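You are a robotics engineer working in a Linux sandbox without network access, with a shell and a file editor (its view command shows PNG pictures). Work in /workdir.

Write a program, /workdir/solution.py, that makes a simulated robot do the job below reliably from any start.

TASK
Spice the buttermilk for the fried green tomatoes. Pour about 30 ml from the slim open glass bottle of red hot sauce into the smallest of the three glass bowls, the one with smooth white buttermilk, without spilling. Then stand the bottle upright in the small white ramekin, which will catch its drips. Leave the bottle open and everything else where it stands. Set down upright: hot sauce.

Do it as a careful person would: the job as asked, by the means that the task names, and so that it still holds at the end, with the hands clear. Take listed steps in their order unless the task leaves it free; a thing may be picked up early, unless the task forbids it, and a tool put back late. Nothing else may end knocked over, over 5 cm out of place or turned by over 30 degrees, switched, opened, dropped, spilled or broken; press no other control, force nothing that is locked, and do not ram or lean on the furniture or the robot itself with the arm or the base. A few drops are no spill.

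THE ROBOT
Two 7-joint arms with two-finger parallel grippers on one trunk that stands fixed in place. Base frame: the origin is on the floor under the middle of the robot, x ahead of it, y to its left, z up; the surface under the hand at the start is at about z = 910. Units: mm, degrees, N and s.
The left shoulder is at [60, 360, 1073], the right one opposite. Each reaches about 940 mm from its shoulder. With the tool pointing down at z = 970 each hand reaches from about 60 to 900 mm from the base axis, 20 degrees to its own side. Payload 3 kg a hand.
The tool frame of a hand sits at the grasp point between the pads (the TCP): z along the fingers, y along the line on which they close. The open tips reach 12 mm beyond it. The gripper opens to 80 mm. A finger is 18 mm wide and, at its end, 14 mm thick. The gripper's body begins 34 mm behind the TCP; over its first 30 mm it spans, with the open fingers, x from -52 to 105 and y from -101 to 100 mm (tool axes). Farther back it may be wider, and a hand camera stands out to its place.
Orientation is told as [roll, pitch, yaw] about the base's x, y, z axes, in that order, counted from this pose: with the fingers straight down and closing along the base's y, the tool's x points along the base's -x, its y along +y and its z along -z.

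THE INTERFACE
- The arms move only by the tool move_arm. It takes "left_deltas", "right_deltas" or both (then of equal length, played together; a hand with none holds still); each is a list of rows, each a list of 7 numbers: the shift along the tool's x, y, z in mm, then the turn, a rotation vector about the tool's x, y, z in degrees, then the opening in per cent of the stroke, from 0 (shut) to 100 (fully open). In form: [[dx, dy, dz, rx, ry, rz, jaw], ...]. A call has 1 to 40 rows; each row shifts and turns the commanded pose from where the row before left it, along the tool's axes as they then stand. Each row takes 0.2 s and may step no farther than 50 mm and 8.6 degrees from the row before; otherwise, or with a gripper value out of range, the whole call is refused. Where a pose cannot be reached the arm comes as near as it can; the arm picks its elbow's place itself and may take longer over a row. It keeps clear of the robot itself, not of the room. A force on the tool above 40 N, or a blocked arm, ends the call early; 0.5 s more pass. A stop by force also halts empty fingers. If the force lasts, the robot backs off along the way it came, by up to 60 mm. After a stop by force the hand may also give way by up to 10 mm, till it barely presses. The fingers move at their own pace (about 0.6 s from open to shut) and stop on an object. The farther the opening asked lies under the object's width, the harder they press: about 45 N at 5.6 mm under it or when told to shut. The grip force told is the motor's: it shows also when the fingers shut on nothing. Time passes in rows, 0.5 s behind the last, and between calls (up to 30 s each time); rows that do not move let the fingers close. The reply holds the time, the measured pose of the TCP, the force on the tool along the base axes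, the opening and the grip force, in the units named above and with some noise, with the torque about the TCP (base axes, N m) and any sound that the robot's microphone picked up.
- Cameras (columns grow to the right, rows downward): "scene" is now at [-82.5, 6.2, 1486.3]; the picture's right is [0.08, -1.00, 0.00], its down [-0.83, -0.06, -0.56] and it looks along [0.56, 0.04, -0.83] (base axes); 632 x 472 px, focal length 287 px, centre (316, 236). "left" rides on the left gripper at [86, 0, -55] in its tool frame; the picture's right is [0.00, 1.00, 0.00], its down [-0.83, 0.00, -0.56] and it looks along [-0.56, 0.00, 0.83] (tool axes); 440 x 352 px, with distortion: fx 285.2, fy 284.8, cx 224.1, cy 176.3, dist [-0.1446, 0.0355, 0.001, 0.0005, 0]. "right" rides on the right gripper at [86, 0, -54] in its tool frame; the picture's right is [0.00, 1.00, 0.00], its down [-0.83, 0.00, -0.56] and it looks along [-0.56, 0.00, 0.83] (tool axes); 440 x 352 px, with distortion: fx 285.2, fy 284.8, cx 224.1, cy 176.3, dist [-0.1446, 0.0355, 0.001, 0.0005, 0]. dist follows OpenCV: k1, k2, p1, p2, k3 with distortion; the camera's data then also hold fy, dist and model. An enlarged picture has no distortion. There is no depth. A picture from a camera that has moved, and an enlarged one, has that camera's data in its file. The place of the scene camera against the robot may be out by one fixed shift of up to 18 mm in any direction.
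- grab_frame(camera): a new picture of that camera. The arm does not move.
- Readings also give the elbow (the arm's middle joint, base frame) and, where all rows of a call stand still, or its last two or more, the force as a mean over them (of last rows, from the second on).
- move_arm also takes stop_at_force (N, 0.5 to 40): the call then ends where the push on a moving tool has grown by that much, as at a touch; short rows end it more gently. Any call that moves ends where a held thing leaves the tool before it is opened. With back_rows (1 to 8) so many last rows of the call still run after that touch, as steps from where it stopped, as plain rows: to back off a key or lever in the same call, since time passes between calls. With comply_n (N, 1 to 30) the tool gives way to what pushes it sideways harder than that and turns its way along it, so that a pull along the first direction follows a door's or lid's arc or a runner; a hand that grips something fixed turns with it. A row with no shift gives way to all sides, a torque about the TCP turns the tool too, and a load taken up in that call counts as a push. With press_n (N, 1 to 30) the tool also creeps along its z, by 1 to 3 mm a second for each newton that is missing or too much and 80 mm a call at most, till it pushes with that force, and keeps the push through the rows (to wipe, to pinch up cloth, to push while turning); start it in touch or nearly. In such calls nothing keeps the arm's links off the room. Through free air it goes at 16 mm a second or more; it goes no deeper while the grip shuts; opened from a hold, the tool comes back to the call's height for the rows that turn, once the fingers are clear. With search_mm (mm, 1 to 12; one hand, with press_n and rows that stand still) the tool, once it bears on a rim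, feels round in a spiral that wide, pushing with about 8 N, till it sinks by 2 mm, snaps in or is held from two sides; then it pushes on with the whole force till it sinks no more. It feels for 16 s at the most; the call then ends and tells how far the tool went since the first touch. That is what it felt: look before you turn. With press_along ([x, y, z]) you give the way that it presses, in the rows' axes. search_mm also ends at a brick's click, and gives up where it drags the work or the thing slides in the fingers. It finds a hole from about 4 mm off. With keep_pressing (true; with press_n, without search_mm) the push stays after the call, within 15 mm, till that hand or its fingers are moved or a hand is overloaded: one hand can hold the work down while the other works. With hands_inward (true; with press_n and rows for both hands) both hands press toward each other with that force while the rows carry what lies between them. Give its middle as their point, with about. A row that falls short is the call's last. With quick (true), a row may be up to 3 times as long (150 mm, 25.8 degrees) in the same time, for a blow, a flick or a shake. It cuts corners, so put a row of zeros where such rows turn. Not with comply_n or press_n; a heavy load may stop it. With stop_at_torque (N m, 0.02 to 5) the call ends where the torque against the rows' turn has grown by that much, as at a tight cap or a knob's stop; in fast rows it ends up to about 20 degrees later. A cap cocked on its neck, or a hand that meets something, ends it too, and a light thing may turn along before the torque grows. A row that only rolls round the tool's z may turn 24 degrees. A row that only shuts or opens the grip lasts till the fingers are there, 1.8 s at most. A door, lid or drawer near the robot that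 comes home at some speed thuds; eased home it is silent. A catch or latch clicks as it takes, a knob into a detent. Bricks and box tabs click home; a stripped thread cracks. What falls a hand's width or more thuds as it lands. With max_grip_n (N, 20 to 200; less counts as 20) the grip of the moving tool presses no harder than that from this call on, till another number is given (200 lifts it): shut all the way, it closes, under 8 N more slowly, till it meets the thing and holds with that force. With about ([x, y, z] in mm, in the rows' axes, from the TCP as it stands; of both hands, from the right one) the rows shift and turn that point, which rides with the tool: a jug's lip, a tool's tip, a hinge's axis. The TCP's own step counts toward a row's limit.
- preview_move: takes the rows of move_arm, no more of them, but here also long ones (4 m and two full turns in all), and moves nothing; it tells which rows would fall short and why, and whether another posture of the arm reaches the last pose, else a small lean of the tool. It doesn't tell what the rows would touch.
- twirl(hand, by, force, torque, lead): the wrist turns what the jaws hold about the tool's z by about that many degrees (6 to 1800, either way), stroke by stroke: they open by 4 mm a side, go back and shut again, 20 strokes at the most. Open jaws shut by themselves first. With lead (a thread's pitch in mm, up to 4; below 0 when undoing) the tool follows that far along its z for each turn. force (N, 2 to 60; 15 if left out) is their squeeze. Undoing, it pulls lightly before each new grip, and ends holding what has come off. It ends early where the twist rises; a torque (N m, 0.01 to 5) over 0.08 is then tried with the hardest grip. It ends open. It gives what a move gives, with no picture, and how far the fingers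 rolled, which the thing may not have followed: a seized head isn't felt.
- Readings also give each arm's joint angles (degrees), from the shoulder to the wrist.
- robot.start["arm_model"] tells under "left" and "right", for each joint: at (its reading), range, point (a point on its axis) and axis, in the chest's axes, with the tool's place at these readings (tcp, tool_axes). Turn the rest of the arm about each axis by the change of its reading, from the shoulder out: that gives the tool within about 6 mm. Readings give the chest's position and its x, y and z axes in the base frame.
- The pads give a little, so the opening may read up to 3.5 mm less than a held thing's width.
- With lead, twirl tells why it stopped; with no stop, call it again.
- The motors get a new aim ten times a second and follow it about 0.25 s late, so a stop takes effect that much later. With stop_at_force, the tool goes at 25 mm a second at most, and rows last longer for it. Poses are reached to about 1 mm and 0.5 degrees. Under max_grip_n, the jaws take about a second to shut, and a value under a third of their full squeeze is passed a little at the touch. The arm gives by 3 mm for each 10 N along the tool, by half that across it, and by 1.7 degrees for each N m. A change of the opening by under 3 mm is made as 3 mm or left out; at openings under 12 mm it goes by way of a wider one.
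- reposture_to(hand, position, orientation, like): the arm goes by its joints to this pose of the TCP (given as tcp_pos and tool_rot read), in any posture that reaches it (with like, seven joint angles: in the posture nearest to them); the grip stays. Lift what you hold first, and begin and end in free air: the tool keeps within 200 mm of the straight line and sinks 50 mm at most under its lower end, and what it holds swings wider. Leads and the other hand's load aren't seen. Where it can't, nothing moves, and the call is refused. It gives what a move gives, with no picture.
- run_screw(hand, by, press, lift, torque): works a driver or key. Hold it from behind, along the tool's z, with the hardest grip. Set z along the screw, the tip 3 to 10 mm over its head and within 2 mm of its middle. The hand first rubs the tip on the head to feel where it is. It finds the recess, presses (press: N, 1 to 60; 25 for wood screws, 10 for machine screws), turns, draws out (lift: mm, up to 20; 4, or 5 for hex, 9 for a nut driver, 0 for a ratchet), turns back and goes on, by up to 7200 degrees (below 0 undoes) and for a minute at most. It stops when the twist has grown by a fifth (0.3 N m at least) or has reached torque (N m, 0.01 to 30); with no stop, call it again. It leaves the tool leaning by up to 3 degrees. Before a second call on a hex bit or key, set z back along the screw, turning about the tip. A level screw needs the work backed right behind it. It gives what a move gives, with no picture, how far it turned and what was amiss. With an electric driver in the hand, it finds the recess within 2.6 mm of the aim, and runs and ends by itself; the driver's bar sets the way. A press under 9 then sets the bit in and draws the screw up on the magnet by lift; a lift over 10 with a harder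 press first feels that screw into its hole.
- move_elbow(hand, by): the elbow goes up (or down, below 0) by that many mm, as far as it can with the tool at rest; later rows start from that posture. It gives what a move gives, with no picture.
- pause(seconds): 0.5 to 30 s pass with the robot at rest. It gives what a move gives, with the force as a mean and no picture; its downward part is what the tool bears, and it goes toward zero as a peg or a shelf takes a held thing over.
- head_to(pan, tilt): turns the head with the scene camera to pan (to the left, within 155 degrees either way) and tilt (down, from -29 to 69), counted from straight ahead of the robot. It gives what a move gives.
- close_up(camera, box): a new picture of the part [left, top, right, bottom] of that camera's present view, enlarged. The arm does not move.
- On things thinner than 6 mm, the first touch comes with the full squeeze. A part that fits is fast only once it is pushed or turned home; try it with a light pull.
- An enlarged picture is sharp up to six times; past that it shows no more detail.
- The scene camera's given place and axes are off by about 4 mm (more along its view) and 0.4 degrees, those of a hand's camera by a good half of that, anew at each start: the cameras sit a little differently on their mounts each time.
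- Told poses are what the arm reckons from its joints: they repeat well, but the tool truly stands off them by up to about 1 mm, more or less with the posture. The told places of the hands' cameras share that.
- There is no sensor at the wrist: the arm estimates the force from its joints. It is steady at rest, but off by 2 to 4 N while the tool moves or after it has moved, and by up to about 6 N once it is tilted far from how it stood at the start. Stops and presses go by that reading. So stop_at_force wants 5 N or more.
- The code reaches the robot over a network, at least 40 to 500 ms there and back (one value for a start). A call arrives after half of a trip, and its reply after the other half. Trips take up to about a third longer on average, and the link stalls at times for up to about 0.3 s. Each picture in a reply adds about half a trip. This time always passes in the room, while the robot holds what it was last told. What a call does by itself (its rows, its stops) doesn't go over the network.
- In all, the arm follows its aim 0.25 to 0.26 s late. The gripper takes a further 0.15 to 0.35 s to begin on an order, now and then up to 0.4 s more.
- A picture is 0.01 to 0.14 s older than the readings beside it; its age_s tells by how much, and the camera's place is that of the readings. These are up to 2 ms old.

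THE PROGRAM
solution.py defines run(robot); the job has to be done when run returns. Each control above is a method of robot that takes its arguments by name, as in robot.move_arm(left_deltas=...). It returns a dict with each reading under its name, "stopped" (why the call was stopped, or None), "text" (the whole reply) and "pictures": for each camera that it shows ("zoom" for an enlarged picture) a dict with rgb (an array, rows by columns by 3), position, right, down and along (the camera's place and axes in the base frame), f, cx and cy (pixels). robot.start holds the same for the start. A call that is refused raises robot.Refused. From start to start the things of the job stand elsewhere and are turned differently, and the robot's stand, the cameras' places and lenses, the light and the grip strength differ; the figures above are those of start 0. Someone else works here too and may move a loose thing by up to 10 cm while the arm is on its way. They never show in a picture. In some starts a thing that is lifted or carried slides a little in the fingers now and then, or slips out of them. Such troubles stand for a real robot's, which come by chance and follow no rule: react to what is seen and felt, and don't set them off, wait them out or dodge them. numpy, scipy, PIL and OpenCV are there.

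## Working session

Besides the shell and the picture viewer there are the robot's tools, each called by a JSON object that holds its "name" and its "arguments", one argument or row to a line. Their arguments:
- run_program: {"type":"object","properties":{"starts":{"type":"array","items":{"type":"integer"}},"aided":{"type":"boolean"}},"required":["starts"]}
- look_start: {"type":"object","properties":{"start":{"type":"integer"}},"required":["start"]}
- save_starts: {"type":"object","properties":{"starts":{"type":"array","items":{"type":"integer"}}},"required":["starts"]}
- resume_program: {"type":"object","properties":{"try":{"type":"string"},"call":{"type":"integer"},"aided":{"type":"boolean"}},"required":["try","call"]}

Start 0 reads:
t: 0.0
left_tcp_pos: [495.0, 202.0, 1322.5]
left_tool_rot: [0.0, -0.1, 0.0]
left_force: [0.0, 0.0, 0.0]
left_torque: [0.0, 0.0, 0.0]
left_gripper_width: 79.9
left_grasp_force: 0.1
left_joint angles: [8.1, -14.1, 9.8, 96.7, 2.3, 97.2, 17.9]
left_elbow: [60.1, 346.0, 1399.1]
right_tcp_pos: [527.5, -205.6, 1238.1]
right_tool_rot: [0.1, 0.0, 0.1]
right_force: [0.0, 0.0, 0.0]
right_torque: [0.0, 0.0, 0.0]
right_gripper_width: 79.9
right_grasp_force: 0.1
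right_joint angles: [9.8, -12.3, 7.4, 107.6, 1.7, 84.5, 16.9]
right_elbow: [70.8, -347.0, 1399.1]
chest position: [0.0, 0.1, 1073.2]
chest axes: [[1.0, 0.0004, 0.0], [-0.0004, 1.0, 0.0], [0.0, 0.0, 1.0]]
head pan, tilt: [4.3, 56.1]
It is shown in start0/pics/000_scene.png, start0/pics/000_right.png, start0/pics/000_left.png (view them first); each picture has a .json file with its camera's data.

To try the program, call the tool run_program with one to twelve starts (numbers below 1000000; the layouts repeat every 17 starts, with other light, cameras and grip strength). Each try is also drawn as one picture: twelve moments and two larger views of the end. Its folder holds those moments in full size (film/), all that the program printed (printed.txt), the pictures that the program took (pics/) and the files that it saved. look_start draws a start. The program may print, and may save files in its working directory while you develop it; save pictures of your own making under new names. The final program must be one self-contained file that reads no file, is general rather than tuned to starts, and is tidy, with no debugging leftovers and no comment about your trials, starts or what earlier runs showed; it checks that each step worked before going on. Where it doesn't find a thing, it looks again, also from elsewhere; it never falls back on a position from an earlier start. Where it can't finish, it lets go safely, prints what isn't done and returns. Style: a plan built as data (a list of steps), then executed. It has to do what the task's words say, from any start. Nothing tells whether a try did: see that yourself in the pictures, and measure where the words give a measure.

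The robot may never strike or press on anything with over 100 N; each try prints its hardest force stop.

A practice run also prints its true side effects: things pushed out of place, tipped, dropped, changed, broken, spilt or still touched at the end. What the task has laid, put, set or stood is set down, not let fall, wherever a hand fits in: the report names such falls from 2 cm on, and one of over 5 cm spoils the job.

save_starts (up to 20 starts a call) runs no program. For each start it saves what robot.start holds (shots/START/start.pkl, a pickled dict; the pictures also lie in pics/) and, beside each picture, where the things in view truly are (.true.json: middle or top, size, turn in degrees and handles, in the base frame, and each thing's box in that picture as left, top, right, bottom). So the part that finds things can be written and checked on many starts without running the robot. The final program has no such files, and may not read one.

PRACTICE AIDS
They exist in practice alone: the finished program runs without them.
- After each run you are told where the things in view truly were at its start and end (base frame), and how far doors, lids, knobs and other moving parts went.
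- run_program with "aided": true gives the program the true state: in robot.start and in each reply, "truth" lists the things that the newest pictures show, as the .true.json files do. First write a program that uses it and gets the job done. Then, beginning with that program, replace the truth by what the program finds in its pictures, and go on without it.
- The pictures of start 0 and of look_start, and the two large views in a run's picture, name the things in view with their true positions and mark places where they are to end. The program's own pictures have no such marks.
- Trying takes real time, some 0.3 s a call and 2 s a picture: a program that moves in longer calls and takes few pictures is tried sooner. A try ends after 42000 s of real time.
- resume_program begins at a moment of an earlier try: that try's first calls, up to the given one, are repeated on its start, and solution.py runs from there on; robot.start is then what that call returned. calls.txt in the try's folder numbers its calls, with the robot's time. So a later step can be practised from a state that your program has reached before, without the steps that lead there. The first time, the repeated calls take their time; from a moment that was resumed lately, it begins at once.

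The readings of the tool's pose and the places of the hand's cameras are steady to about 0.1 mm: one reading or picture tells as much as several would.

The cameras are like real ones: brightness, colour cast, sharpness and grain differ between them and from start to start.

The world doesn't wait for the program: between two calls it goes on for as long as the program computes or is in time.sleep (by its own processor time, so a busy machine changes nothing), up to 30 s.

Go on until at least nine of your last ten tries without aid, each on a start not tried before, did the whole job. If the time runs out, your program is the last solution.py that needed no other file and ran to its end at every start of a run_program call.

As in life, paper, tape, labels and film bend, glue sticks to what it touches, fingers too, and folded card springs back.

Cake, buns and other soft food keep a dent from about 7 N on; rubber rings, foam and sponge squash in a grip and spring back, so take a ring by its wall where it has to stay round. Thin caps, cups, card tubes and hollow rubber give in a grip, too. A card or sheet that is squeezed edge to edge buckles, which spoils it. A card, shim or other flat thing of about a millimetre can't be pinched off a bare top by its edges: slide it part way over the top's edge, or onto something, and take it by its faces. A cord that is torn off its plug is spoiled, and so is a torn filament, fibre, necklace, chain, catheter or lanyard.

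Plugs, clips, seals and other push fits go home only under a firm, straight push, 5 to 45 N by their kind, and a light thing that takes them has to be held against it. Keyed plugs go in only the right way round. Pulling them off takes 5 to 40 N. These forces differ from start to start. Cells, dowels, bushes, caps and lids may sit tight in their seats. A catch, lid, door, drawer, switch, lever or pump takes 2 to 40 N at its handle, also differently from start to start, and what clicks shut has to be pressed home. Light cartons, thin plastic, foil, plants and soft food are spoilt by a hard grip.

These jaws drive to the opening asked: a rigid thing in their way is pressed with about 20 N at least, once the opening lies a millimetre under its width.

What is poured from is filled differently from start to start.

```bash
cd /workdir; ls -laR . | head -50; cat start0/pics/*.json; nproc; free -g; python3 -V; pip list 2>/dev/null
```

```text
.:
total 16
drwxr-xr-x  4 agent agent 4096 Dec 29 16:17 .
drwxr-xr-x 22 root  root  4096 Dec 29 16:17 ..
drwxr-xr-x  2 agent agent 4096 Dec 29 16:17 pics
drwxr-xr-x  3 agent agent 4096 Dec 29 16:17 start0

./pics:
total 8
drwxr-xr-x 2 agent agent 4096 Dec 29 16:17 .
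drwxr-xr-x 4 agent agent 4096 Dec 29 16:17 ..

./start0:
total 12
drwxr-xr-x 3 agent agent 4096 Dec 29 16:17 .
drwxr-xr-x 4 agent agent 4096 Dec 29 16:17 ..
drwxr-xr-x 2 agent agent 4096 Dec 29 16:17 pics

./start0/pics:
total 980
drwxr-xr-x 2 agent agent   4096 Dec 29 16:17 .
drwxr-xr-x 3 agent agent   4096 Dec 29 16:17 ..
-rw-r--r-- 1 agent agent    269 Jan  1  1970 000_left.json
-rw-r--r-- 1 agent agent 240380 Jan  1  1970 000_left.png
-rw-r--r-- 1 agent agent    270 Jan  1  1970 000_right.json
-rw-r--r-- 1 agent agent 282876 Jan  1  1970 000_right.png
-rw-r--r-- 1 agent agent    194 Jan  1  1970 000_scene.json
-rw-r--r-- 1 agent agent 453118 Jan  1  1970 000_scene.png
{"position": [410.4, 203.0, 1376.4], "right": [0.0013, 1.0, -0.0003], "down": [0.826, -0.0008, 0.5636], "along": [0.5636, -0.001, -0.826], "f": 285.2, "cx": 224.1, "cy": 176.3, "fy": 284.8, "dist": [-0.1446, 0.0355, 0.001, 0.0005, 0], "model": "radial", "age_s": 0.024}{"position": [441.0, -204.8, 1290.7], "right": [-0.0002, 1.0, 0.0009], "down": [0.8265, -0.0003, 0.563], "along": [0.563, 0.0008, -0.8265], "f": 285.2, "cx": 224.1, "cy": 176.3, "fy": 284.8, "dist": [-0.1446, 0.0355, 0.001, 0.0005, 0], "model": "radial", "age_s": 0.028}{"position": [-82.5, 6.2, 1486.3], "right": [0.0762, -0.9971, 0.0], "down": [-0.8272, -0.0632, -0.5584], "along": [0.5568, 0.0425, -0.8296], "f": 287.0, "cx": 316.0, "cy": 236.0, "age_s": 0.022}2
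               total        used        free      shared  buff/cache   available
Mem:               3           0           3           0           0           3
Swap:              0           0           0
Python 3.13.15
```

View /workdir/start0/pics/000_scene.png

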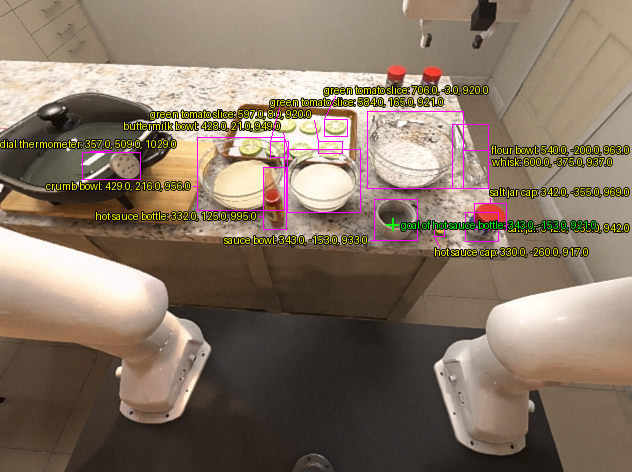

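View /workdir/start0/pics/000_right.png

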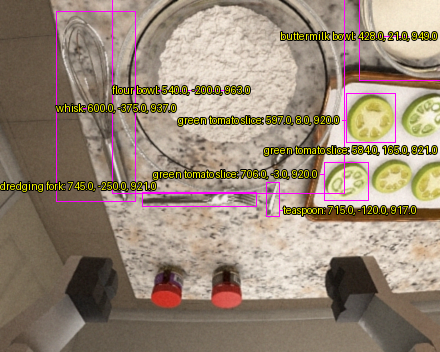

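View /workdir/start0/pics/000_left.png

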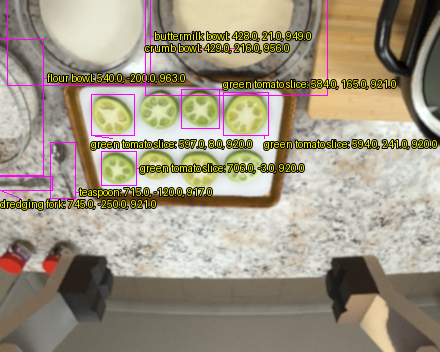

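{"name": "save_starts", "arguments": {
  "starts": [0,1,2,3,4,5,6,7,8,9,10,11,12,13,14,15,16]
}}

```text
shots/0: start.pkl, pics/000_scene.true.json, pics/000_right.true.json, pics/000_left.true.json
shots/1: start.pkl, pics/000_scene.true.json, pics/000_right.true.json, pics/000_left.true.json
shots/2: start.pkl, pics/000_scene.true.json, pics/000_right.true.json, pics/000_left.true.json
shots/3: start.pkl, pics/000_scene.true.json, pics/000_right.true.json, pics/000_left.true.json
shots/4: start.pkl, pics/000_scene.true.json, pics/000_right.true.json, pics/000_left.true.json
shots/5: start.pkl, pics/000_scene.true.json, pics/000_right.true.json, pics/000_left.true.json
shots/6: start.pkl, pics/000_scene.true.json, pics/000_right.true.json, pics/000_left.true.json
shots/7: start.pkl, pics/000_scene.true.json, pics/000_right.true.json, pics/000_left.true.json
shots/8: start.pkl, pics/000_scene.true.json, pics/000_right.true.json, pics/000_left.true.json
shots/9: start.pkl, pics/000_scene.true.json, pics/000_right.true.json, pics/000_left.true.json
shots/10: start.pkl, pics/000_scene.true.json, pics/000_right.true.json, pics/000_left.true.json
shots/11: start.pkl, pics/000_scene.true.json, pics/000_right.true.json, pics/000_left.true.json
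shots/12: start.pkl, pics/000_scene.true.json, pics/000_right.true.json, pics/000_left.true.json
shots/13: start.pkl, pics/000_scene.true.json, pics/000_right.true.json, pics/000_left.true.json
shots/14: start.pkl, pics/000_scene.true.json, pics/000_right.true.json, pics/000_left.true.json
shots/15: start.pkl, pics/000_scene.true.json, pics/000_right.true.json, pics/000_left.true.json
shots/16: start.pkl, pics/000_scene.true.json, pics/000_right.true.json, pics/000_left.true.json
```

```bash
cd /workdir; ls -R shots/0; cat shots/0/pics/000_scene.true.json; python3 -c "
import pickle,pprint
d=pickle.load(open('shots/0/start.pkl','rb'))
for k,v in d.items():
    if k=='pictures':
        for c,p in v.items(): print(c,{a:(b.shape if hasattr(b,'shape') and b.size>9 else b) for a,b in p.items()})
    else: print(repr(k)); pprint.pprint(v,width=200)
"; python3 -c "import cv2,scipy,numpy;print(cv2.__version__,scipy.__version__,numpy.__version__)"; python3 -c "import matplotlib"; python3 -c "import torch";python3 -c "import sklearn"; which gcc
```

```text
shots/0:
pics
start.pkl

shots/0/pics:
000_left.json
000_left.png
000_left.true.json
000_right.json
000_right.png
000_right.true.json
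000_scene.json
000_scene.png
000_scene.true.json
{"time_s": 0.0, "things": [{"name": "hot sauce bottle", "centre": [332.0, 125.0, 995.0], "size": [41.0, 41.0, 171.0], "yaw": 128.0, "tilt": 0, "foot_top_z": [910.0, 1081.0], "box": [263, 167, 286, 229]}, {"name": "buttermilk bowl", "centre": [428.0, 21.0, 949.0], "size": [172.0, 169.0, 78.0], "yaw": 90.0, "tilt": 0, "foot_top_z": [910.0, 988.0], "box": [287, 149, 360, 212]}, {"name": "sauce bowl", "centre": [343.0, -153.0, 933.0], "size": [90.0, 88.0, 46.0], "yaw": 134.0, "tilt": 0, "foot_top_z": [910.0, 956.0], "box": [374, 199, 417, 240]}, {"name": "flour bowl", "centre": [540.0, -200.0, 963.0], "size": [230.0, 226.0, 105.0], "yaw": 90.0, "tilt": 0, "foot_top_z": [910.0, 1015.0], "box": [367, 111, 463, 188]}, {"name": "salt jar cap", "centre": [342.0, -355.0, 969.0], "size": [60.0, 60.0, 16.0], "yaw": 102.0, "tilt": 0, "foot_top_z": [961.0, 977.0], "box": [474, 203, 506, 229]}, {"name": "whisk", "centre": [600.0, -375.0, 937.0], "size": [289.0, 56.0, 53.0], "yaw": -180.0, "tilt": 0, "foot_top_z": [910.0, 963.0], "handles": [[680.0, -373.0, 924.0]], "box": [452, 124, 488, 188]}, {"name": "teaspoon", "centre": [715.0, -120.0, 917.0], "size": [140.0, 29.0, 14.0], "yaw": 176.0, "tilt": 0, "foot_top_z": [910.0, 924.0], "handles": [[734.0, -121.0, 917.0]]}, {"name": "crumb bowl", "centre": [429.0, 216.0, 956.0], "size": [204.0, 201.0, 92.0], "yaw": 90.0, "tilt": 0, "foot_top_z": [910.0, 1002.0], "box": [197, 137, 284, 210]}, {"name": "hot sauce cap", "centre": [330.0, -260.0, 917.0], "size": [21.0, 21.0, 14.0], "yaw": 90.0, "tilt": 0, "foot_top_z": [910.0, 924.0], "box": [434, 226, 444, 236]}, {"name": "dial thermometer", "centre": [357.0, 509.0, 1029.0], "size": [54.0, 54.0, 201.0], "yaw": -10.0, "tilt": 67, "foot_top_z": [963.0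, 1095.0], "box": [82, 152, 140, 179]}, {"name": "salt jar", "centre": [342.0, -355.0, 942.0], "size": [60.0, 60.0, 64.0], "yaw": 102.0, "tilt": 0, "foot_top_z": [910.0, 974.0], "box": [465, 212, 498, 241]}, {"name": "dredging fork", "centre": [745.0, -250.0, 921.0], "size": [195.0, 25.0, 22.0], "yaw": 94.0, "tilt": 0, "foot_top_z": [910.0, 932.0], "handles": [[747.0, -277.0, 917.0]]}, {"name": "green tomato slice", "centre": [597.0, 8.0, 920.0], "size": [73.0, 71.0, 10.0], "yaw": -129.0, "tilt": 0, "foot_top_z": [915.0, 925.0], "box": [318, 141, 342, 153]}, {"name": "green tomato slice", "centre": [584.0, 165.0, 921.0], "size": [62.0, 66.0, 13.0], "yaw": 137.0, "tilt": 0, "foot_top_z": [915.0, 928.0], "box": [270, 141, 288, 157]}, {"name": "green tomato slice", "centre": [594.0, 241.0, 920.0], "size": [76.0, 78.0, 11.0], "yaw": 90.0, "tilt": 0, "foot_top_z": [915.0, 926.0]}, {"name": "green tomato slice", "centre": [706.0, -3.0, 920.0], "size": [69.0, 71.0, 11.0], "yaw": 59.0, "tilt": 0, "foot_top_z": [915.0, 926.0], "box": [324, 119, 347, 136]}]}'stopped'
None
'text'
('t: 0.0\n'
 'left_tcp_pos: [495.0, 202.0, 1322.5]\n'
 'left_tool_rot: [0.0, -0.1, 0.0]\n'
 'left_force: [0.0, 0.0, 0.0]\n'
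 'left_torque: [0.0, 0.0, 0.0]\n'
 'left_gripper_width: 79.9\n'
 'left_grasp_force: 0.1\n'
 'left_joint angles: [8.1, -14.1, 9.8, 96.7, 2.3, 97.2, 17.9]\n'
 'left_elbow: [60.1, 346.0, 1399.1]\n'
 'right_tcp_pos: [527.5, -205.6, 1238.1]\n'
 'right_tool_rot: [0.1, 0.0, 0.1]\n'
 'right_force: [0.0, 0.0, 0.0]\n'
 'right_torque: [0.0, 0.0, 0.0]\n'
 'right_gripper_width: 79.9\n'
 'right_grasp_force: 0.1\n'
 'right_joint angles: [9.8, -12.3, 7.4, 107.6, 1.7, 84.5, 16.9]\n'
 'right_elbow: [70.8, -347.0, 1399.1]\n'
 'chest position: [0.0, 0.1, 1073.2]\n'
 'chest axes: [[1.0, 0.0004, 0.0], [-0.0004, 1.0, 0.0], [0.0, 0.0, 1.0]]\n'
 'head pan, tilt: [4.3, 56.1]')
't'
0.0
'left_tcp_pos'
[495.0, 202.0, 1322.5]
'left_tool_rot'
[0.0, -0.1, 0.0]
'left_force'
[0.0, 0.0, 0.0]
'left_torque'
[0.0, 0.0, 0.0]
'left_gripper_width'
79.9
'left_grasp_force'
0.1
'left_joint angles'
[8.1, -14.1, 9.8, 96.7, 2.3, 97.2, 17.9]
'left_elbow'
[60.1, 346.0, 1399.1]
'right_tcp_pos'
[527.5, -205.6, 1238.1]
'right_tool_rot'
[0.1, 0.0, 0.1]
'right_force'
[0.0, 0.0, 0.0]
'right_torque'
[0.0, 0.0, 0.0]
'right_gripper_width'
79.9
'right_grasp_force'
0.1
'right_joint angles'
[9.8, -12.3, 7.4, 107.6, 1.7, 84.5, 16.9]
'right_elbow'
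[70.8, -347.0, 1399.1]
'chest position'
[0.0, 0.1, 1073.2]
'chest axes'
[[1.0, 0.0004, 0.0], [-0.0004, 1.0, 0.0], [0.0, 0.0, 1.0]]
'head pan, tilt'
[4.3, 56.1]
scene {'position': array([ -82.5,    6.2, 1486.3]), 'right': array([ 0.0762, -0.9971,  0.    ]), 'down': array([-0.8272, -0.0632, -0.5584]), 'along': array([ 0.5568,  0.0425, -0.8296]), 'f': 287.0, 'cx': 316.0, 'cy': 236.0, 'age_s': 0.022, 'rgb': (472, 632, 3)}
right {'position': array([ 441. , -204.8, 1290.7]), 'right': array([-2.e-04,  1.e+00,  9.e-04]), 'down': array([ 8.265e-01, -3.000e-04,  5.630e-01]), 'along': array([ 5.630e-01,  8.000e-04, -8.265e-01]), 'f': 285.2, 'cx': 224.1, 'cy': 176.3, 'fy': 284.8, 'dist': array([-0.1446,  0.0355,  0.001 ,  0.0005,  0.    ]), 'model': 'radial', 'age_s': 0.028, 'rgb': (352, 440, 3)}
left {'position': array([ 410.4,  203. , 1376.4]), 'right': array([ 1.3e-03,  1.0e+00, -3.0e-04]), 'down': array([ 8.260e-01, -8.000e-04,  5.636e-01]), 'along': array([ 0.5636, -0.001 , -0.826 ]), 'f': 285.2, 'cx': 224.1, 'cy': 176.3, 'fy': 284.8, 'dist': array([-0.1446,  0.0355,  0.001 ,  0.0005,  0.    ]), 'model': 'radial', 'age_s': 0.024, 'rgb': (352, 440, 3)}
'arm_model'
{'left': {'at': [8.09, -14.14, 9.81, 96.68, 2.35, 97.16, 17.87],
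          'axis': [[0.0, 0.0, -1.0], [0.1407, 0.99, 0.0], [0.2418, -0.0344, -0.9697], [0.3022, 0.9523, 0.0416], [-0.9439, 0.3051, -0.1261], [0.3074, 0.9516, 0.0009], [-0.0017, -0.0005, 1.0]],
          'point': [[60.0, 360.0, 0.0], [60.0, 360.0, 0.0], [-16.4, 370.9, 306.4], [59.7, 345.8, 326.3], [411.2, 228.6, 456.5], [411.2, 228.6, 456.5], [495.1, 201.6, 349.6]],
          'range': [[-164.0, 164.0], [-99.0, 99.0], [-164.0, 164.0], [6.0, 174.0], [-164.0, 164.0], [-33.0, 179.0], [-209.0, 119.0]],
          'slides': [False, False, False, False, False, False, False],
          'tcp': [495.3, 201.6, 249.6],
          'tool_axes': [[-1.0, 0.0007, -0.0017], [0.0007, 1.0, 0.0005], [0.0017, 0.0005, -1.0]]},
 'right': {'at': [9.83, -12.29, 7.39, 107.6, 1.65, 84.52, 16.86],
           'axis': [[0.0, 0.0, 1.0], [-0.1708, 0.9853, 0.0], [-0.2097, -0.0363, 0.9771], [-0.2932, 0.9557, -0.0274], [0.9525, 0.2896, -0.0943], [-0.2907, 0.9568, 0.0013], [0.0008, 0.0016, -1.0]],
           'point': [[60.0, -360.0, 0.0], [60.0, -360.0, 0.0], [-6.3, -371.5, 308.8], [70.7, -347.4, 326.2], [443.2, -231.7, 372.1], [443.2, -231.7, 372.1], [527.5, -206.0, 265.2]],
           'range': [[-164.0, 164.0], [-99.0, 99.0], [-164.0, 164.0], [6.0, 174.0], [-164.0, 164.0], [-33.0, 179.0], [-209.0, 119.0]],
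           'slides': [False, False, False, False, False, False, False],
           'tcp': [527.6, -205.8, 165.2],
           'tool_axes': [[-1.0, -0.0007, -0.0008], [-0.0007, 1.0, 0.0016], [0.0008, 0.0016, -1.0]]}}
4.12.0 1.16.1 2.3.5Traceback (most recent call last):
  File "<string>", line 1, in <module>
    import matplotlib
ModuleNotFoundError: No module named 'matplotlib'
Traceback (most recent call last):
  File "<string>", line 1, in <module>
    import torch
ModuleNotFoundError: No module named 'torch'
Traceback (most recent call last):
  File "<string>", line 1, in <module>
    import sklearn
ModuleNotFoundError: No module named 'sklearn'
which: no gcc in (/usr/local/sbin:/usr/local/bin:/usr/sbin:/usr/bin:/sbin:/bin)
```

```bash
cd /workdir; cat > ov.py <<'E'
import pickle,json,numpy as np,cv2
ims=[]
for s in range(17):
    d=pickle.load(open(f'shots/{s}/start.pkl','rb'))
    T={}
    for c in('scene','left','right'):
        for t in json.load(open(f'shots/{s}/pics/000_{c}.true.json'))['things']: T[t['name']]=t
    print(s,d['left_tcp_pos'],d['right_tcp_pos'],d['chest position'],d['head pan, tilt'],d['pictures']['scene']['position'],d['pictures']['scene']['f'],d['left_tool_rot'],d['right_tool_rot'])
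    for n in T:
        if n in('hot sauce bottle','buttermilk bowl','sauce bowl','flour bowl','crumb bowl','hot sauce cap','salt jar'):
            t=T[n];print('    ',n,t['centre'],t['size'],t['foot_top_z'])
    print('    ',[n for n in T])
    im=d['pictures']['scene']['rgb'][:,:,::-1].copy()
    cv2.putText(im,str(s),(10,460),0,1,(0,255,0),2)
    ims.append(im)
ims.append(ims[0]*0)
for k in range(3):
    a=ims[k*6:k*6+6]
    cv2.imwrite(f'ov{k}.png',np.vstack([np.hstack(a[:2]),np.hstack(a[2:4]),np.hstack(a[4:])]))
E
python3 ov.py
```

```text
0 [495.0, 202.0, 1322.5] [527.5, -205.6, 1238.1] [0.0, 0.1, 1073.2] [4.3, 56.1] [ -82.5    6.2 1486.3] 287.0 [0.0, -0.1, 0.0] [0.1, 0.0, 0.1]
     hot sauce bottle [332.0, 125.0, 995.0] [41.0, 41.0, 171.0] [910.0, 1081.0]
     buttermilk bowl [428.0, 21.0, 949.0] [172.0, 169.0, 78.0] [910.0, 988.0]
     sauce bowl [343.0, -153.0, 933.0] [90.0, 88.0, 46.0] [910.0, 956.0]
     flour bowl [540.0, -200.0, 963.0] [230.0, 226.0, 105.0] [910.0, 1015.0]
     crumb bowl [429.0, 216.0, 956.0] [204.0, 201.0, 92.0] [910.0, 1002.0]
     hot sauce cap [330.0, -260.0, 917.0] [21.0, 21.0, 14.0] [910.0, 924.0]
     salt jar [342.0, -355.0, 942.0] [60.0, 60.0, 64.0] [910.0, 974.0]
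     ['hot sauce bottle', 'buttermilk bowl', 'sauce bowl', 'flour bowl', 'salt jar cap', 'whisk', 'teaspoon', 'crumb bowl', 'hot sauce cap', 'dial thermometer', 'salt jar', 'dredging fork', 'green tomato slice']
1 [537.3, 276.2, 1225.6] [477.3, -87.1, 1245.4] [0.0, -0.0, 1073.0] [19.0, 54.0] [ -84.2   27.5 1489.4] 298.1 [0.0, 0.0, 0.0] [0.0, 0.1, -0.1]
     hot sauce bottle [382.0, 175.0, 995.0] [41.0, 41.0, 171.0] [910.0, 1081.0]
     buttermilk bowl [478.0, 71.0, 949.0] [172.0, 169.0, 78.0] [910.0, 988.0]
     sauce bowl [409.0, -84.0, 933.0] [90.0, 88.0, 46.0] [910.0, 956.0]
     crumb bowl [479.0, 266.0, 956.0] [204.0, 201.0, 92.0] [910.0, 1002.0]
     flour bowl [590.0, -150.0, 963.0] [230.0, 226.0, 105.0] [910.0, 1015.0]
     hot sauce cap [380.0, -210.0, 917.0] [21.0, 21.0, 14.0] [910.0, 924.0]
     salt jar [392.0, -305.0, 942.0] [60.0, 60.0, 64.0] [910.0, 974.0]
     ['hot sauce bottle', 'buttermilk bowl', 'sauce bowl', 'crumb bowl', 'dial thermometer', 'flour bowl', 'green tomato slice', 'salt jar cap', 'hot sauce cap', 'baking tray', 'paper towel', 'salt jar']
2 [490.3, 337.1, 1293.4] [622.1, -183.2, 1225.8] [-0.2, -0.2, 1072.8] [19.6, 50.9] [ -80.9   29.7 1494. ] 307.5 [0.0, 0.0, 0.0] [0.0, 0.0, 0.0]
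     hot sauce bottle [282.0, 175.0, 995.0] [41.0, 41.0, 171.0] [910.0, 1081.0]
     buttermilk bowl [378.0, 71.0, 949.0] [172.0, 169.0, 78.0] [910.0, 988.0]
     sauce bowl [285.0, -94.0, 933.0] [90.0, 88.0, 46.0] [910.0, 956.0]
     flour bowl [490.0, -150.0, 963.0] [230.0, 226.0, 105.0] [910.0, 1015.0]
     crumb bowl [379.0, 266.0, 956.0] [204.0, 201.0, 92.0] [910.0, 1002.0]
     ['hot sauce bottle', 'buttermilk bowl', 'sauce bowl', 'flour bowl', 'dredging fork', 'teaspoon', 'whisk', 'dial thermometer', 'crumb bowl', 'white pepper jar cap', 'green tomato slice', 'glass lid', 'garlic powder jar cap']
3 [565.5, 306.1, 1271.3] [550.0, -204.7, 1293.7] [-0.2, -0.1, 1073.1] [-17.4, 43.0] [ -71.5  -28.9 1506.7] 252.4 [0.0, 0.0, 0.0] [0.0, 0.0, 0.0]
     hot sauce bottle [332.0, 125.0, 995.0] [41.0, 41.0, 171.0] [910.0, 1081.0]
     buttermilk bowl [428.0, 21.0, 949.0] [172.0, 169.0, 78.0] [910.0, 988.0]
     sauce bowl [327.0, -144.0, 933.0] [90.0, 88.0, 46.0] [910.0, 956.0]
     flour bowl [540.0, -200.0, 963.0] [230.0, 226.0, 105.0] [910.0, 1015.0]
     crumb bowl [429.0, 216.0, 956.0] [204.0, 201.0, 92.0] [910.0, 1002.0]
     ['hot sauce bottle', 'buttermilk bowl', 'sauce bowl', 'dial thermometer', 'flour bowl', 'green tomato slice', 'crumb bowl', 'glass lid', 'electric skillet', 'baking tray', 'paper towel', 'salt jar cap']
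4 [598.1, 142.1, 1259.6] [466.9, -275.2, 1277.6] [-0.1, -0.2, 1072.9] [-13.5, 50.7] [ -77.9  -20.7 1494.3] 245.4 [0.0, 0.0, 0.0] [0.0, 0.0, 0.1]
     hot sauce bottle [382.0, 75.0, 995.0] [41.0, 41.0, 171.0] [910.0, 1081.0]
     buttermilk bowl [478.0, -29.0, 949.0] [172.0, 169.0, 78.0] [910.0, 988.0]
     sauce bowl [405.0, -226.0, 933.0] [90.0, 88.0, 46.0] [910.0, 956.0]
     crumb bowl [479.0, 166.0, 956.0] [204.0, 201.0, 92.0] [910.0, 1002.0]
     flour bowl [590.0, -250.0, 963.0] [230.0, 226.0, 105.0] [910.0, 1015.0]
     hot sauce cap [380.0, -310.0, 917.0] [21.0, 21.0, 14.0] [910.0, 924.0]
     salt jar [392.0, -405.0, 942.0] [60.0, 60.0, 64.0] [910.0, 974.0]
     ['hot sauce bottle', 'buttermilk bowl', 'sauce bowl', 'crumb bowl', 'salt jar cap', 'green tomato slice', 'flour bowl', 'baking tray', 'paper towel', 'hot sauce cap', 'salt jar', 'dial thermometer']
5 [568.8, 92.1, 1279.1] [450.3, -313.6, 1314.1] [-0.0, 0.1, 1072.9] [3.7, 45.6] [ -69.9    6.1 1502.4] 304.6 [0.0, 0.0, 0.0] [0.0, 0.1, 0.0]
     hot sauce bottle [332.0, 75.0, 995.0] [41.0, 41.0, 171.0] [910.0, 1081.0]
     buttermilk bowl [428.0, -29.0, 949.0] [172.0, 169.0, 78.0] [910.0, 988.0]
     sauce bowl [361.0, -204.0, 933.0] [90.0, 88.0, 46.0] [910.0, 956.0]
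     crumb bowl [429.0, 166.0, 956.0] [204.0, 201.0, 92.0] [910.0, 1002.0]
     flour bowl [540.0, -250.0, 963.0] [230.0, 226.0, 105.0] [910.0, 1015.0]
     salt jar [342.0, -405.0, 942.0] [60.0, 60.0, 64.0] [910.0, 974.0]
     ['hot sauce bottle', 'buttermilk bowl', 'sauce bowl', 'green tomato slice', 'crumb bowl', 'salt jar cap', 'flour bowl', 'baking tray', 'paper towel', 'salt jar']
6 [459.5, 231.1, 1262.3] [529.3, -223.2, 1326.3] [-0.0, -0.0, 1073.0] [6.4, 40.8] [ -65.6   11.  1510.6] 284.7 [-0.1, 0.0, 0.0] [0.0, 0.0, 0.0]
     hot sauce bottle [332.0, 125.0, 995.0] [41.0, 41.0, 171.0] [910.0, 1081.0]
     buttermilk bowl [428.0, 21.0, 949.0] [172.0, 169.0, 78.0] [910.0, 988.0]
     sauce bowl [321.0, -130.0, 933.0] [90.0, 88.0, 46.0] [910.0, 956.0]
     crumb bowl [429.0, 216.0, 956.0] [204.0, 201.0, 92.0] [910.0, 1002.0]
     flour bowl [540.0, -200.0, 963.0] [230.0, 226.0, 105.0] [910.0, 1015.0]
     ['hot sauce bottle', 'buttermilk bowl', 'sauce bowl', 'dial thermometer', 'crumb bowl', 'green tomato slice', 'flour bowl', 'glass lid', 'baking tray', 'paper towel', 'salt jar cap']
7 [470.9, 296.4, 1250.5] [466.7, -133.1, 1255.8] [-0.0, -0.1, 1073.2] [4.2, 44.0] [ -68.3    7.1 1505.1] 326.7 [0.0, 0.0, 0.0] [0.0, 0.0, 0.0]
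     hot sauce bottle [382.0, 175.0, 995.0] [41.0, 41.0, 171.0] [910.0, 1081.0]
     buttermilk bowl [478.0, 71.0, 949.0] [172.0, 169.0, 78.0] [910.0, 988.0]
     sauce bowl [399.0, -112.0, 933.0] [90.0, 88.0, 46.0] [910.0, 956.0]
     crumb bowl [479.0, 266.0, 956.0] [204.0, 201.0, 92.0] [910.0, 1002.0]
     flour bowl [590.0, -150.0, 963.0] [230.0, 226.0, 105.0] [910.0, 1015.0]
     hot sauce cap [380.0, -210.0, 917.0] [21.0, 21.0, 14.0] [910.0, 924.0]
     salt jar [392.0, -305.0, 942.0] [60.0, 60.0, 64.0] [910.0, 974.0]
     ['hot sauce bottle', 'buttermilk bowl', 'sauce bowl', 'dial thermometer', 'crumb bowl', 'flour bowl', 'salt jar cap', 'hot sauce cap', 'salt jar', 'green tomato slice', 'glass lid', 'electric skillet', 'baking tray']
8 [468.8, 124.4, 1309.9] [438.3, -208.3, 1327.7] [0.1, -0.1, 1073.0] [1.7, 35.1] [ -60.3    3.  1520.6] 247.1 [0.0, 0.0, 0.0] [0.0, 0.0, 0.0]
     hot sauce bottle [382.0, 75.0, 995.0] [41.0, 41.0, 171.0] [910.0, 1081.0]
     buttermilk bowl [478.0, -29.0, 949.0] [172.0, 169.0, 78.0] [910.0, 988.0]
     sauce bowl [396.0, -215.0, 933.0] [90.0, 88.0, 46.0] [910.0, 956.0]
     crumb bowl [479.0, 166.0, 956.0] [204.0, 201.0, 92.0] [910.0, 1002.0]
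     flour bowl [590.0, -250.0, 963.0] [230.0, 226.0, 105.0] [910.0, 1015.0]
     hot sauce cap [380.0, -310.0, 917.0] [21.0, 21.0, 14.0] [910.0, 924.0]
     salt jar [392.0, -405.0, 942.0] [60.0, 60.0, 64.0] [910.0, 974.0]
     ['hot sauce bottle', 'buttermilk bowl', 'sauce bowl', 'crumb bowl', 'dial thermometer', 'flour bowl', 'salt jar cap', 'green tomato slice', 'hot sauce cap', 'salt jar']
9 [541.9, 228.9, 1223.0] [460.6, -151.8, 1275.5] [0.1, 0.0, 1073.1] [-10.7, 46.4] [ -72.2  -17.3 1501.1] 319.9 [0.2, 0.0, -0.1] [0.0, 0.0, 0.0]
     hot sauce bottle [332.0, 125.0, 995.0] [41.0, 41.0, 171.0] [910.0, 1081.0]
     buttermilk bowl [428.0, 21.0, 949.0] [172.0, 169.0, 78.0] [910.0, 988.0]
     sauce bowl [331.0, -155.0, 933.0] [90.0, 88.0, 46.0] [910.0, 956.0]
     crumb bowl [429.0, 216.0, 956.0] [204.0, 201.0, 92.0] [910.0, 1002.0]
     flour bowl [540.0, -200.0, 963.0] [230.0, 226.0, 105.0] [910.0, 1015.0]
     ['hot sauce bottle', 'buttermilk bowl', 'sauce bowl', 'crumb bowl', 'green tomato slice', 'dial thermometer', 'flour bowl', 'baking tray', 'paper towel', 'salt jar cap']
10 [598.0, 307.0, 1266.9] [474.1, -102.8, 1275.5] [-0.1, 0.1, 1072.9] [-8.0, 55.4] [ -82.2  -11.5 1487.4] 301.9 [0.0, 0.0, 0.1] [0.0, 0.0, 0.0]
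     hot sauce bottle [282.0, 175.0, 995.0] [41.0, 41.0, 171.0] [910.0, 1081.0]
     buttermilk bowl [378.0, 71.0, 949.0] [172.0, 169.0, 78.0] [910.0, 988.0]
     sauce bowl [302.0, -131.0, 933.0] [90.0, 88.0, 46.0] [910.0, 956.0]
     flour bowl [490.0, -150.0, 963.0] [230.0, 226.0, 105.0] [910.0, 1015.0]
     crumb bowl [379.0, 266.0, 956.0] [204.0, 201.0, 92.0] [910.0, 1002.0]
     ['hot sauce bottle', 'buttermilk bowl', 'sauce bowl', 'flour bowl', 'green tomato slice', 'baking tray', 'paper towel', 'crumb bowl', 'teaspoon', 'salt jar cap']
11 [612.1, 277.3, 1285.4] [513.4, -223.7, 1285.0] [-0.1, 0.0, 1072.9] [-12.4, 44.1] [ -70.4  -20.6 1504.8] 294.4 [0.0, 0.0, 0.0] [0.0, 0.0, 0.0]
     hot sauce bottle [332.0, 125.0, 995.0] [41.0, 41.0, 171.0] [910.0, 1081.0]
     buttermilk bowl [428.0, 21.0, 949.0] [172.0, 169.0, 78.0] [910.0, 988.0]
     sauce bowl [348.0, -158.0, 933.0] [90.0, 88.0, 46.0] [910.0, 956.0]
     flour bowl [540.0, -200.0, 963.0] [230.0, 226.0, 105.0] [910.0, 1015.0]
     crumb bowl [429.0, 216.0, 956.0] [204.0, 201.0, 92.0] [910.0, 1002.0]
     salt jar [342.0, -355.0, 942.0] [60.0, 60.0, 64.0] [910.0, 974.0]
     ['hot sauce bottle', 'buttermilk bowl', 'sauce bowl', 'flour bowl', 'green tomato slice', 'salt jar cap', 'dial thermometer', 'crumb bowl', 'baking tray', 'paper towel', 'whisk', 'salt jar']
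12 [592.3, 342.9, 1271.3] [464.0, -142.0, 1304.9] [-0.0, 0.2, 1073.1] [9.7, 44.7] [ -70.1   15.9 1503.9] 291.8 [0.0, 0.0, 0.0] [0.0, -0.1, -0.1]
     hot sauce bottle [332.0, 175.0, 995.0] [41.0, 41.0, 171.0] [910.0, 1081.0]
     buttermilk bowl [428.0, 71.0, 949.0] [172.0, 169.0, 78.0] [910.0, 988.0]
     sauce bowl [356.0, -116.0, 933.0] [90.0, 88.0, 46.0] [910.0, 956.0]
     flour bowl [540.0, -150.0, 963.0] [230.0, 226.0, 105.0] [910.0, 1015.0]
     crumb bowl [429.0, 266.0, 956.0] [204.0, 201.0, 92.0] [910.0, 1002.0]
     hot sauce cap [330.0, -210.0, 917.0] [21.0, 21.0, 14.0] [910.0, 924.0]
     ['hot sauce bottle', 'buttermilk bowl', 'sauce bowl', 'dial thermometer', 'green tomato slice', 'flour bowl', 'crumb bowl', 'glass lid', 'salt jar cap', 'baking tray', 'paper towel', 'hot sauce cap']
13 [506.1, 186.7, 1299.5] [610.1, -318.8, 1260.7] [0.0, -0.1, 1073.0] [-13.1, 50.2] [ -77.2  -20.2 1495. ] 315.4 [0.1, -0.1, 0.2] [-0.1, -0.1, 0.0]
     hot sauce bottle [382.0, 125.0, 995.0] [41.0, 41.0, 171.0] [910.0, 1081.0]
     buttermilk bowl [478.0, 21.0, 949.0] [172.0, 169.0, 78.0] [910.0, 988.0]
     sauce bowl [384.0, -155.0, 933.0] [90.0, 88.0, 46.0] [910.0, 956.0]
     flour bowl [590.0, -200.0, 963.0] [230.0, 226.0, 105.0] [910.0, 1015.0]
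     crumb bowl [479.0, 216.0, 956.0] [204.0, 201.0, 92.0] [910.0, 1002.0]
     salt jar [392.0, -355.0, 942.0] [60.0, 60.0, 64.0] [910.0, 974.0]
     hot sauce cap [380.0, -260.0, 917.0] [21.0, 21.0, 14.0] [910.0, 924.0]
     ['hot sauce bottle', 'buttermilk bowl', 'sauce bowl', 'flour bowl', 'whisk', 'crumb bowl', 'dial thermometer', 'salt jar cap', 'salt jar', 'green tomato slice', 'dredging fork', 'hot sauce cap', 'teaspoon', 'baking tray']
14 [494.8, 324.2, 1264.2] [465.7, -133.3, 1288.3] [0.0, -0.1, 1072.9] [-2.1, 59.2] [ -86.7   -2.9 1481.9] 262.4 [0.0, 0.0, 0.0] [0.1, 0.0, 0.1]
     hot sauce bottle [332.0, 175.0, 995.0] [41.0, 41.0, 171.0] [910.0, 1081.0]
     buttermilk bowl [428.0, 71.0, 949.0] [172.0, 169.0, 78.0] [910.0, 988.0]
     sauce bowl [321.0, -112.0, 933.0] [90.0, 88.0, 46.0] [910.0, 956.0]
     crumb bowl [429.0, 266.0, 956.0] [204.0, 201.0, 92.0] [910.0, 1002.0]
     flour bowl [540.0, -150.0, 963.0] [230.0, 226.0, 105.0] [910.0, 1015.0]
     hot sauce cap [330.0, -210.0, 917.0] [21.0, 21.0, 14.0] [910.0, 924.0]
     salt jar [342.0, -305.0, 942.0] [60.0, 60.0, 64.0] [910.0, 974.0]
     ['hot sauce bottle', 'buttermilk bowl', 'sauce bowl', 'dial thermometer', 'crumb bowl', 'flour bowl', 'green tomato slice', 'glass lid', 'salt jar cap', 'hot sauce cap', 'electric skillet', 'salt jar', 'baking tray']
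15 [527.9, 151.2, 1248.7] [592.9, -305.7, 1298.0] [0.1, -0.0, 1073.1] [-9.6, 54.3] [ -81.1  -14.  1488.9] 236.1 [0.0, 0.0, 0.1] [0.0, 0.1, 0.1]
     hot sauce bottle [282.0, 75.0, 995.0] [41.0, 41.0, 171.0] [910.0, 1081.0]
     buttermilk bowl [378.0, -29.0, 949.0] [172.0, 169.0, 78.0] [910.0, 988.0]
     sauce bowl [286.0, -191.0, 933.0] [90.0, 88.0, 46.0] [910.0, 956.0]
     crumb bowl [379.0, 166.0, 956.0] [204.0, 201.0, 92.0] [910.0, 1002.0]
     flour bowl [490.0, -250.0, 963.0] [230.0, 226.0, 105.0] [910.0, 1015.0]
     ['hot sauce bottle', 'buttermilk bowl', 'sauce bowl', 'green tomato slice', 'crumb bowl', 'baking tray', 'paper towel', 'flour bowl', 'dial thermometer', 'whisk']
16 [458.3, 331.5, 1230.6] [461.2, -150.5, 1284.3] [-0.1, -0.1, 1073.0] [-2.5, 52.0] [ -77.1   -3.8 1492.3] 327.9 [0.0, 0.0, 0.0] [0.0, 0.0, 0.0]
     hot sauce bottle [282.0, 175.0, 995.0] [41.0, 41.0, 171.0] [910.0, 1081.0]
     buttermilk bowl [378.0, 71.0, 949.0] [172.0, 169.0, 78.0] [910.0, 988.0]
     sauce bowl [288.0, -104.0, 933.0] [90.0, 88.0, 46.0] [910.0, 956.0]
     crumb bowl [379.0, 266.0, 956.0] [204.0, 201.0, 92.0] [910.0, 1002.0]
     flour bowl [490.0, -150.0, 963.0] [230.0, 226.0, 105.0] [910.0, 1015.0]
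     ['hot sauce bottle', 'buttermilk bowl', 'sauce bowl', 'dial thermometer', 'crumb bowl', 'green tomato slice', 'flour bowl', 'glass lid', 'baking tray', 'paper towel', 'electric skillet', 'salt jar cap']
```

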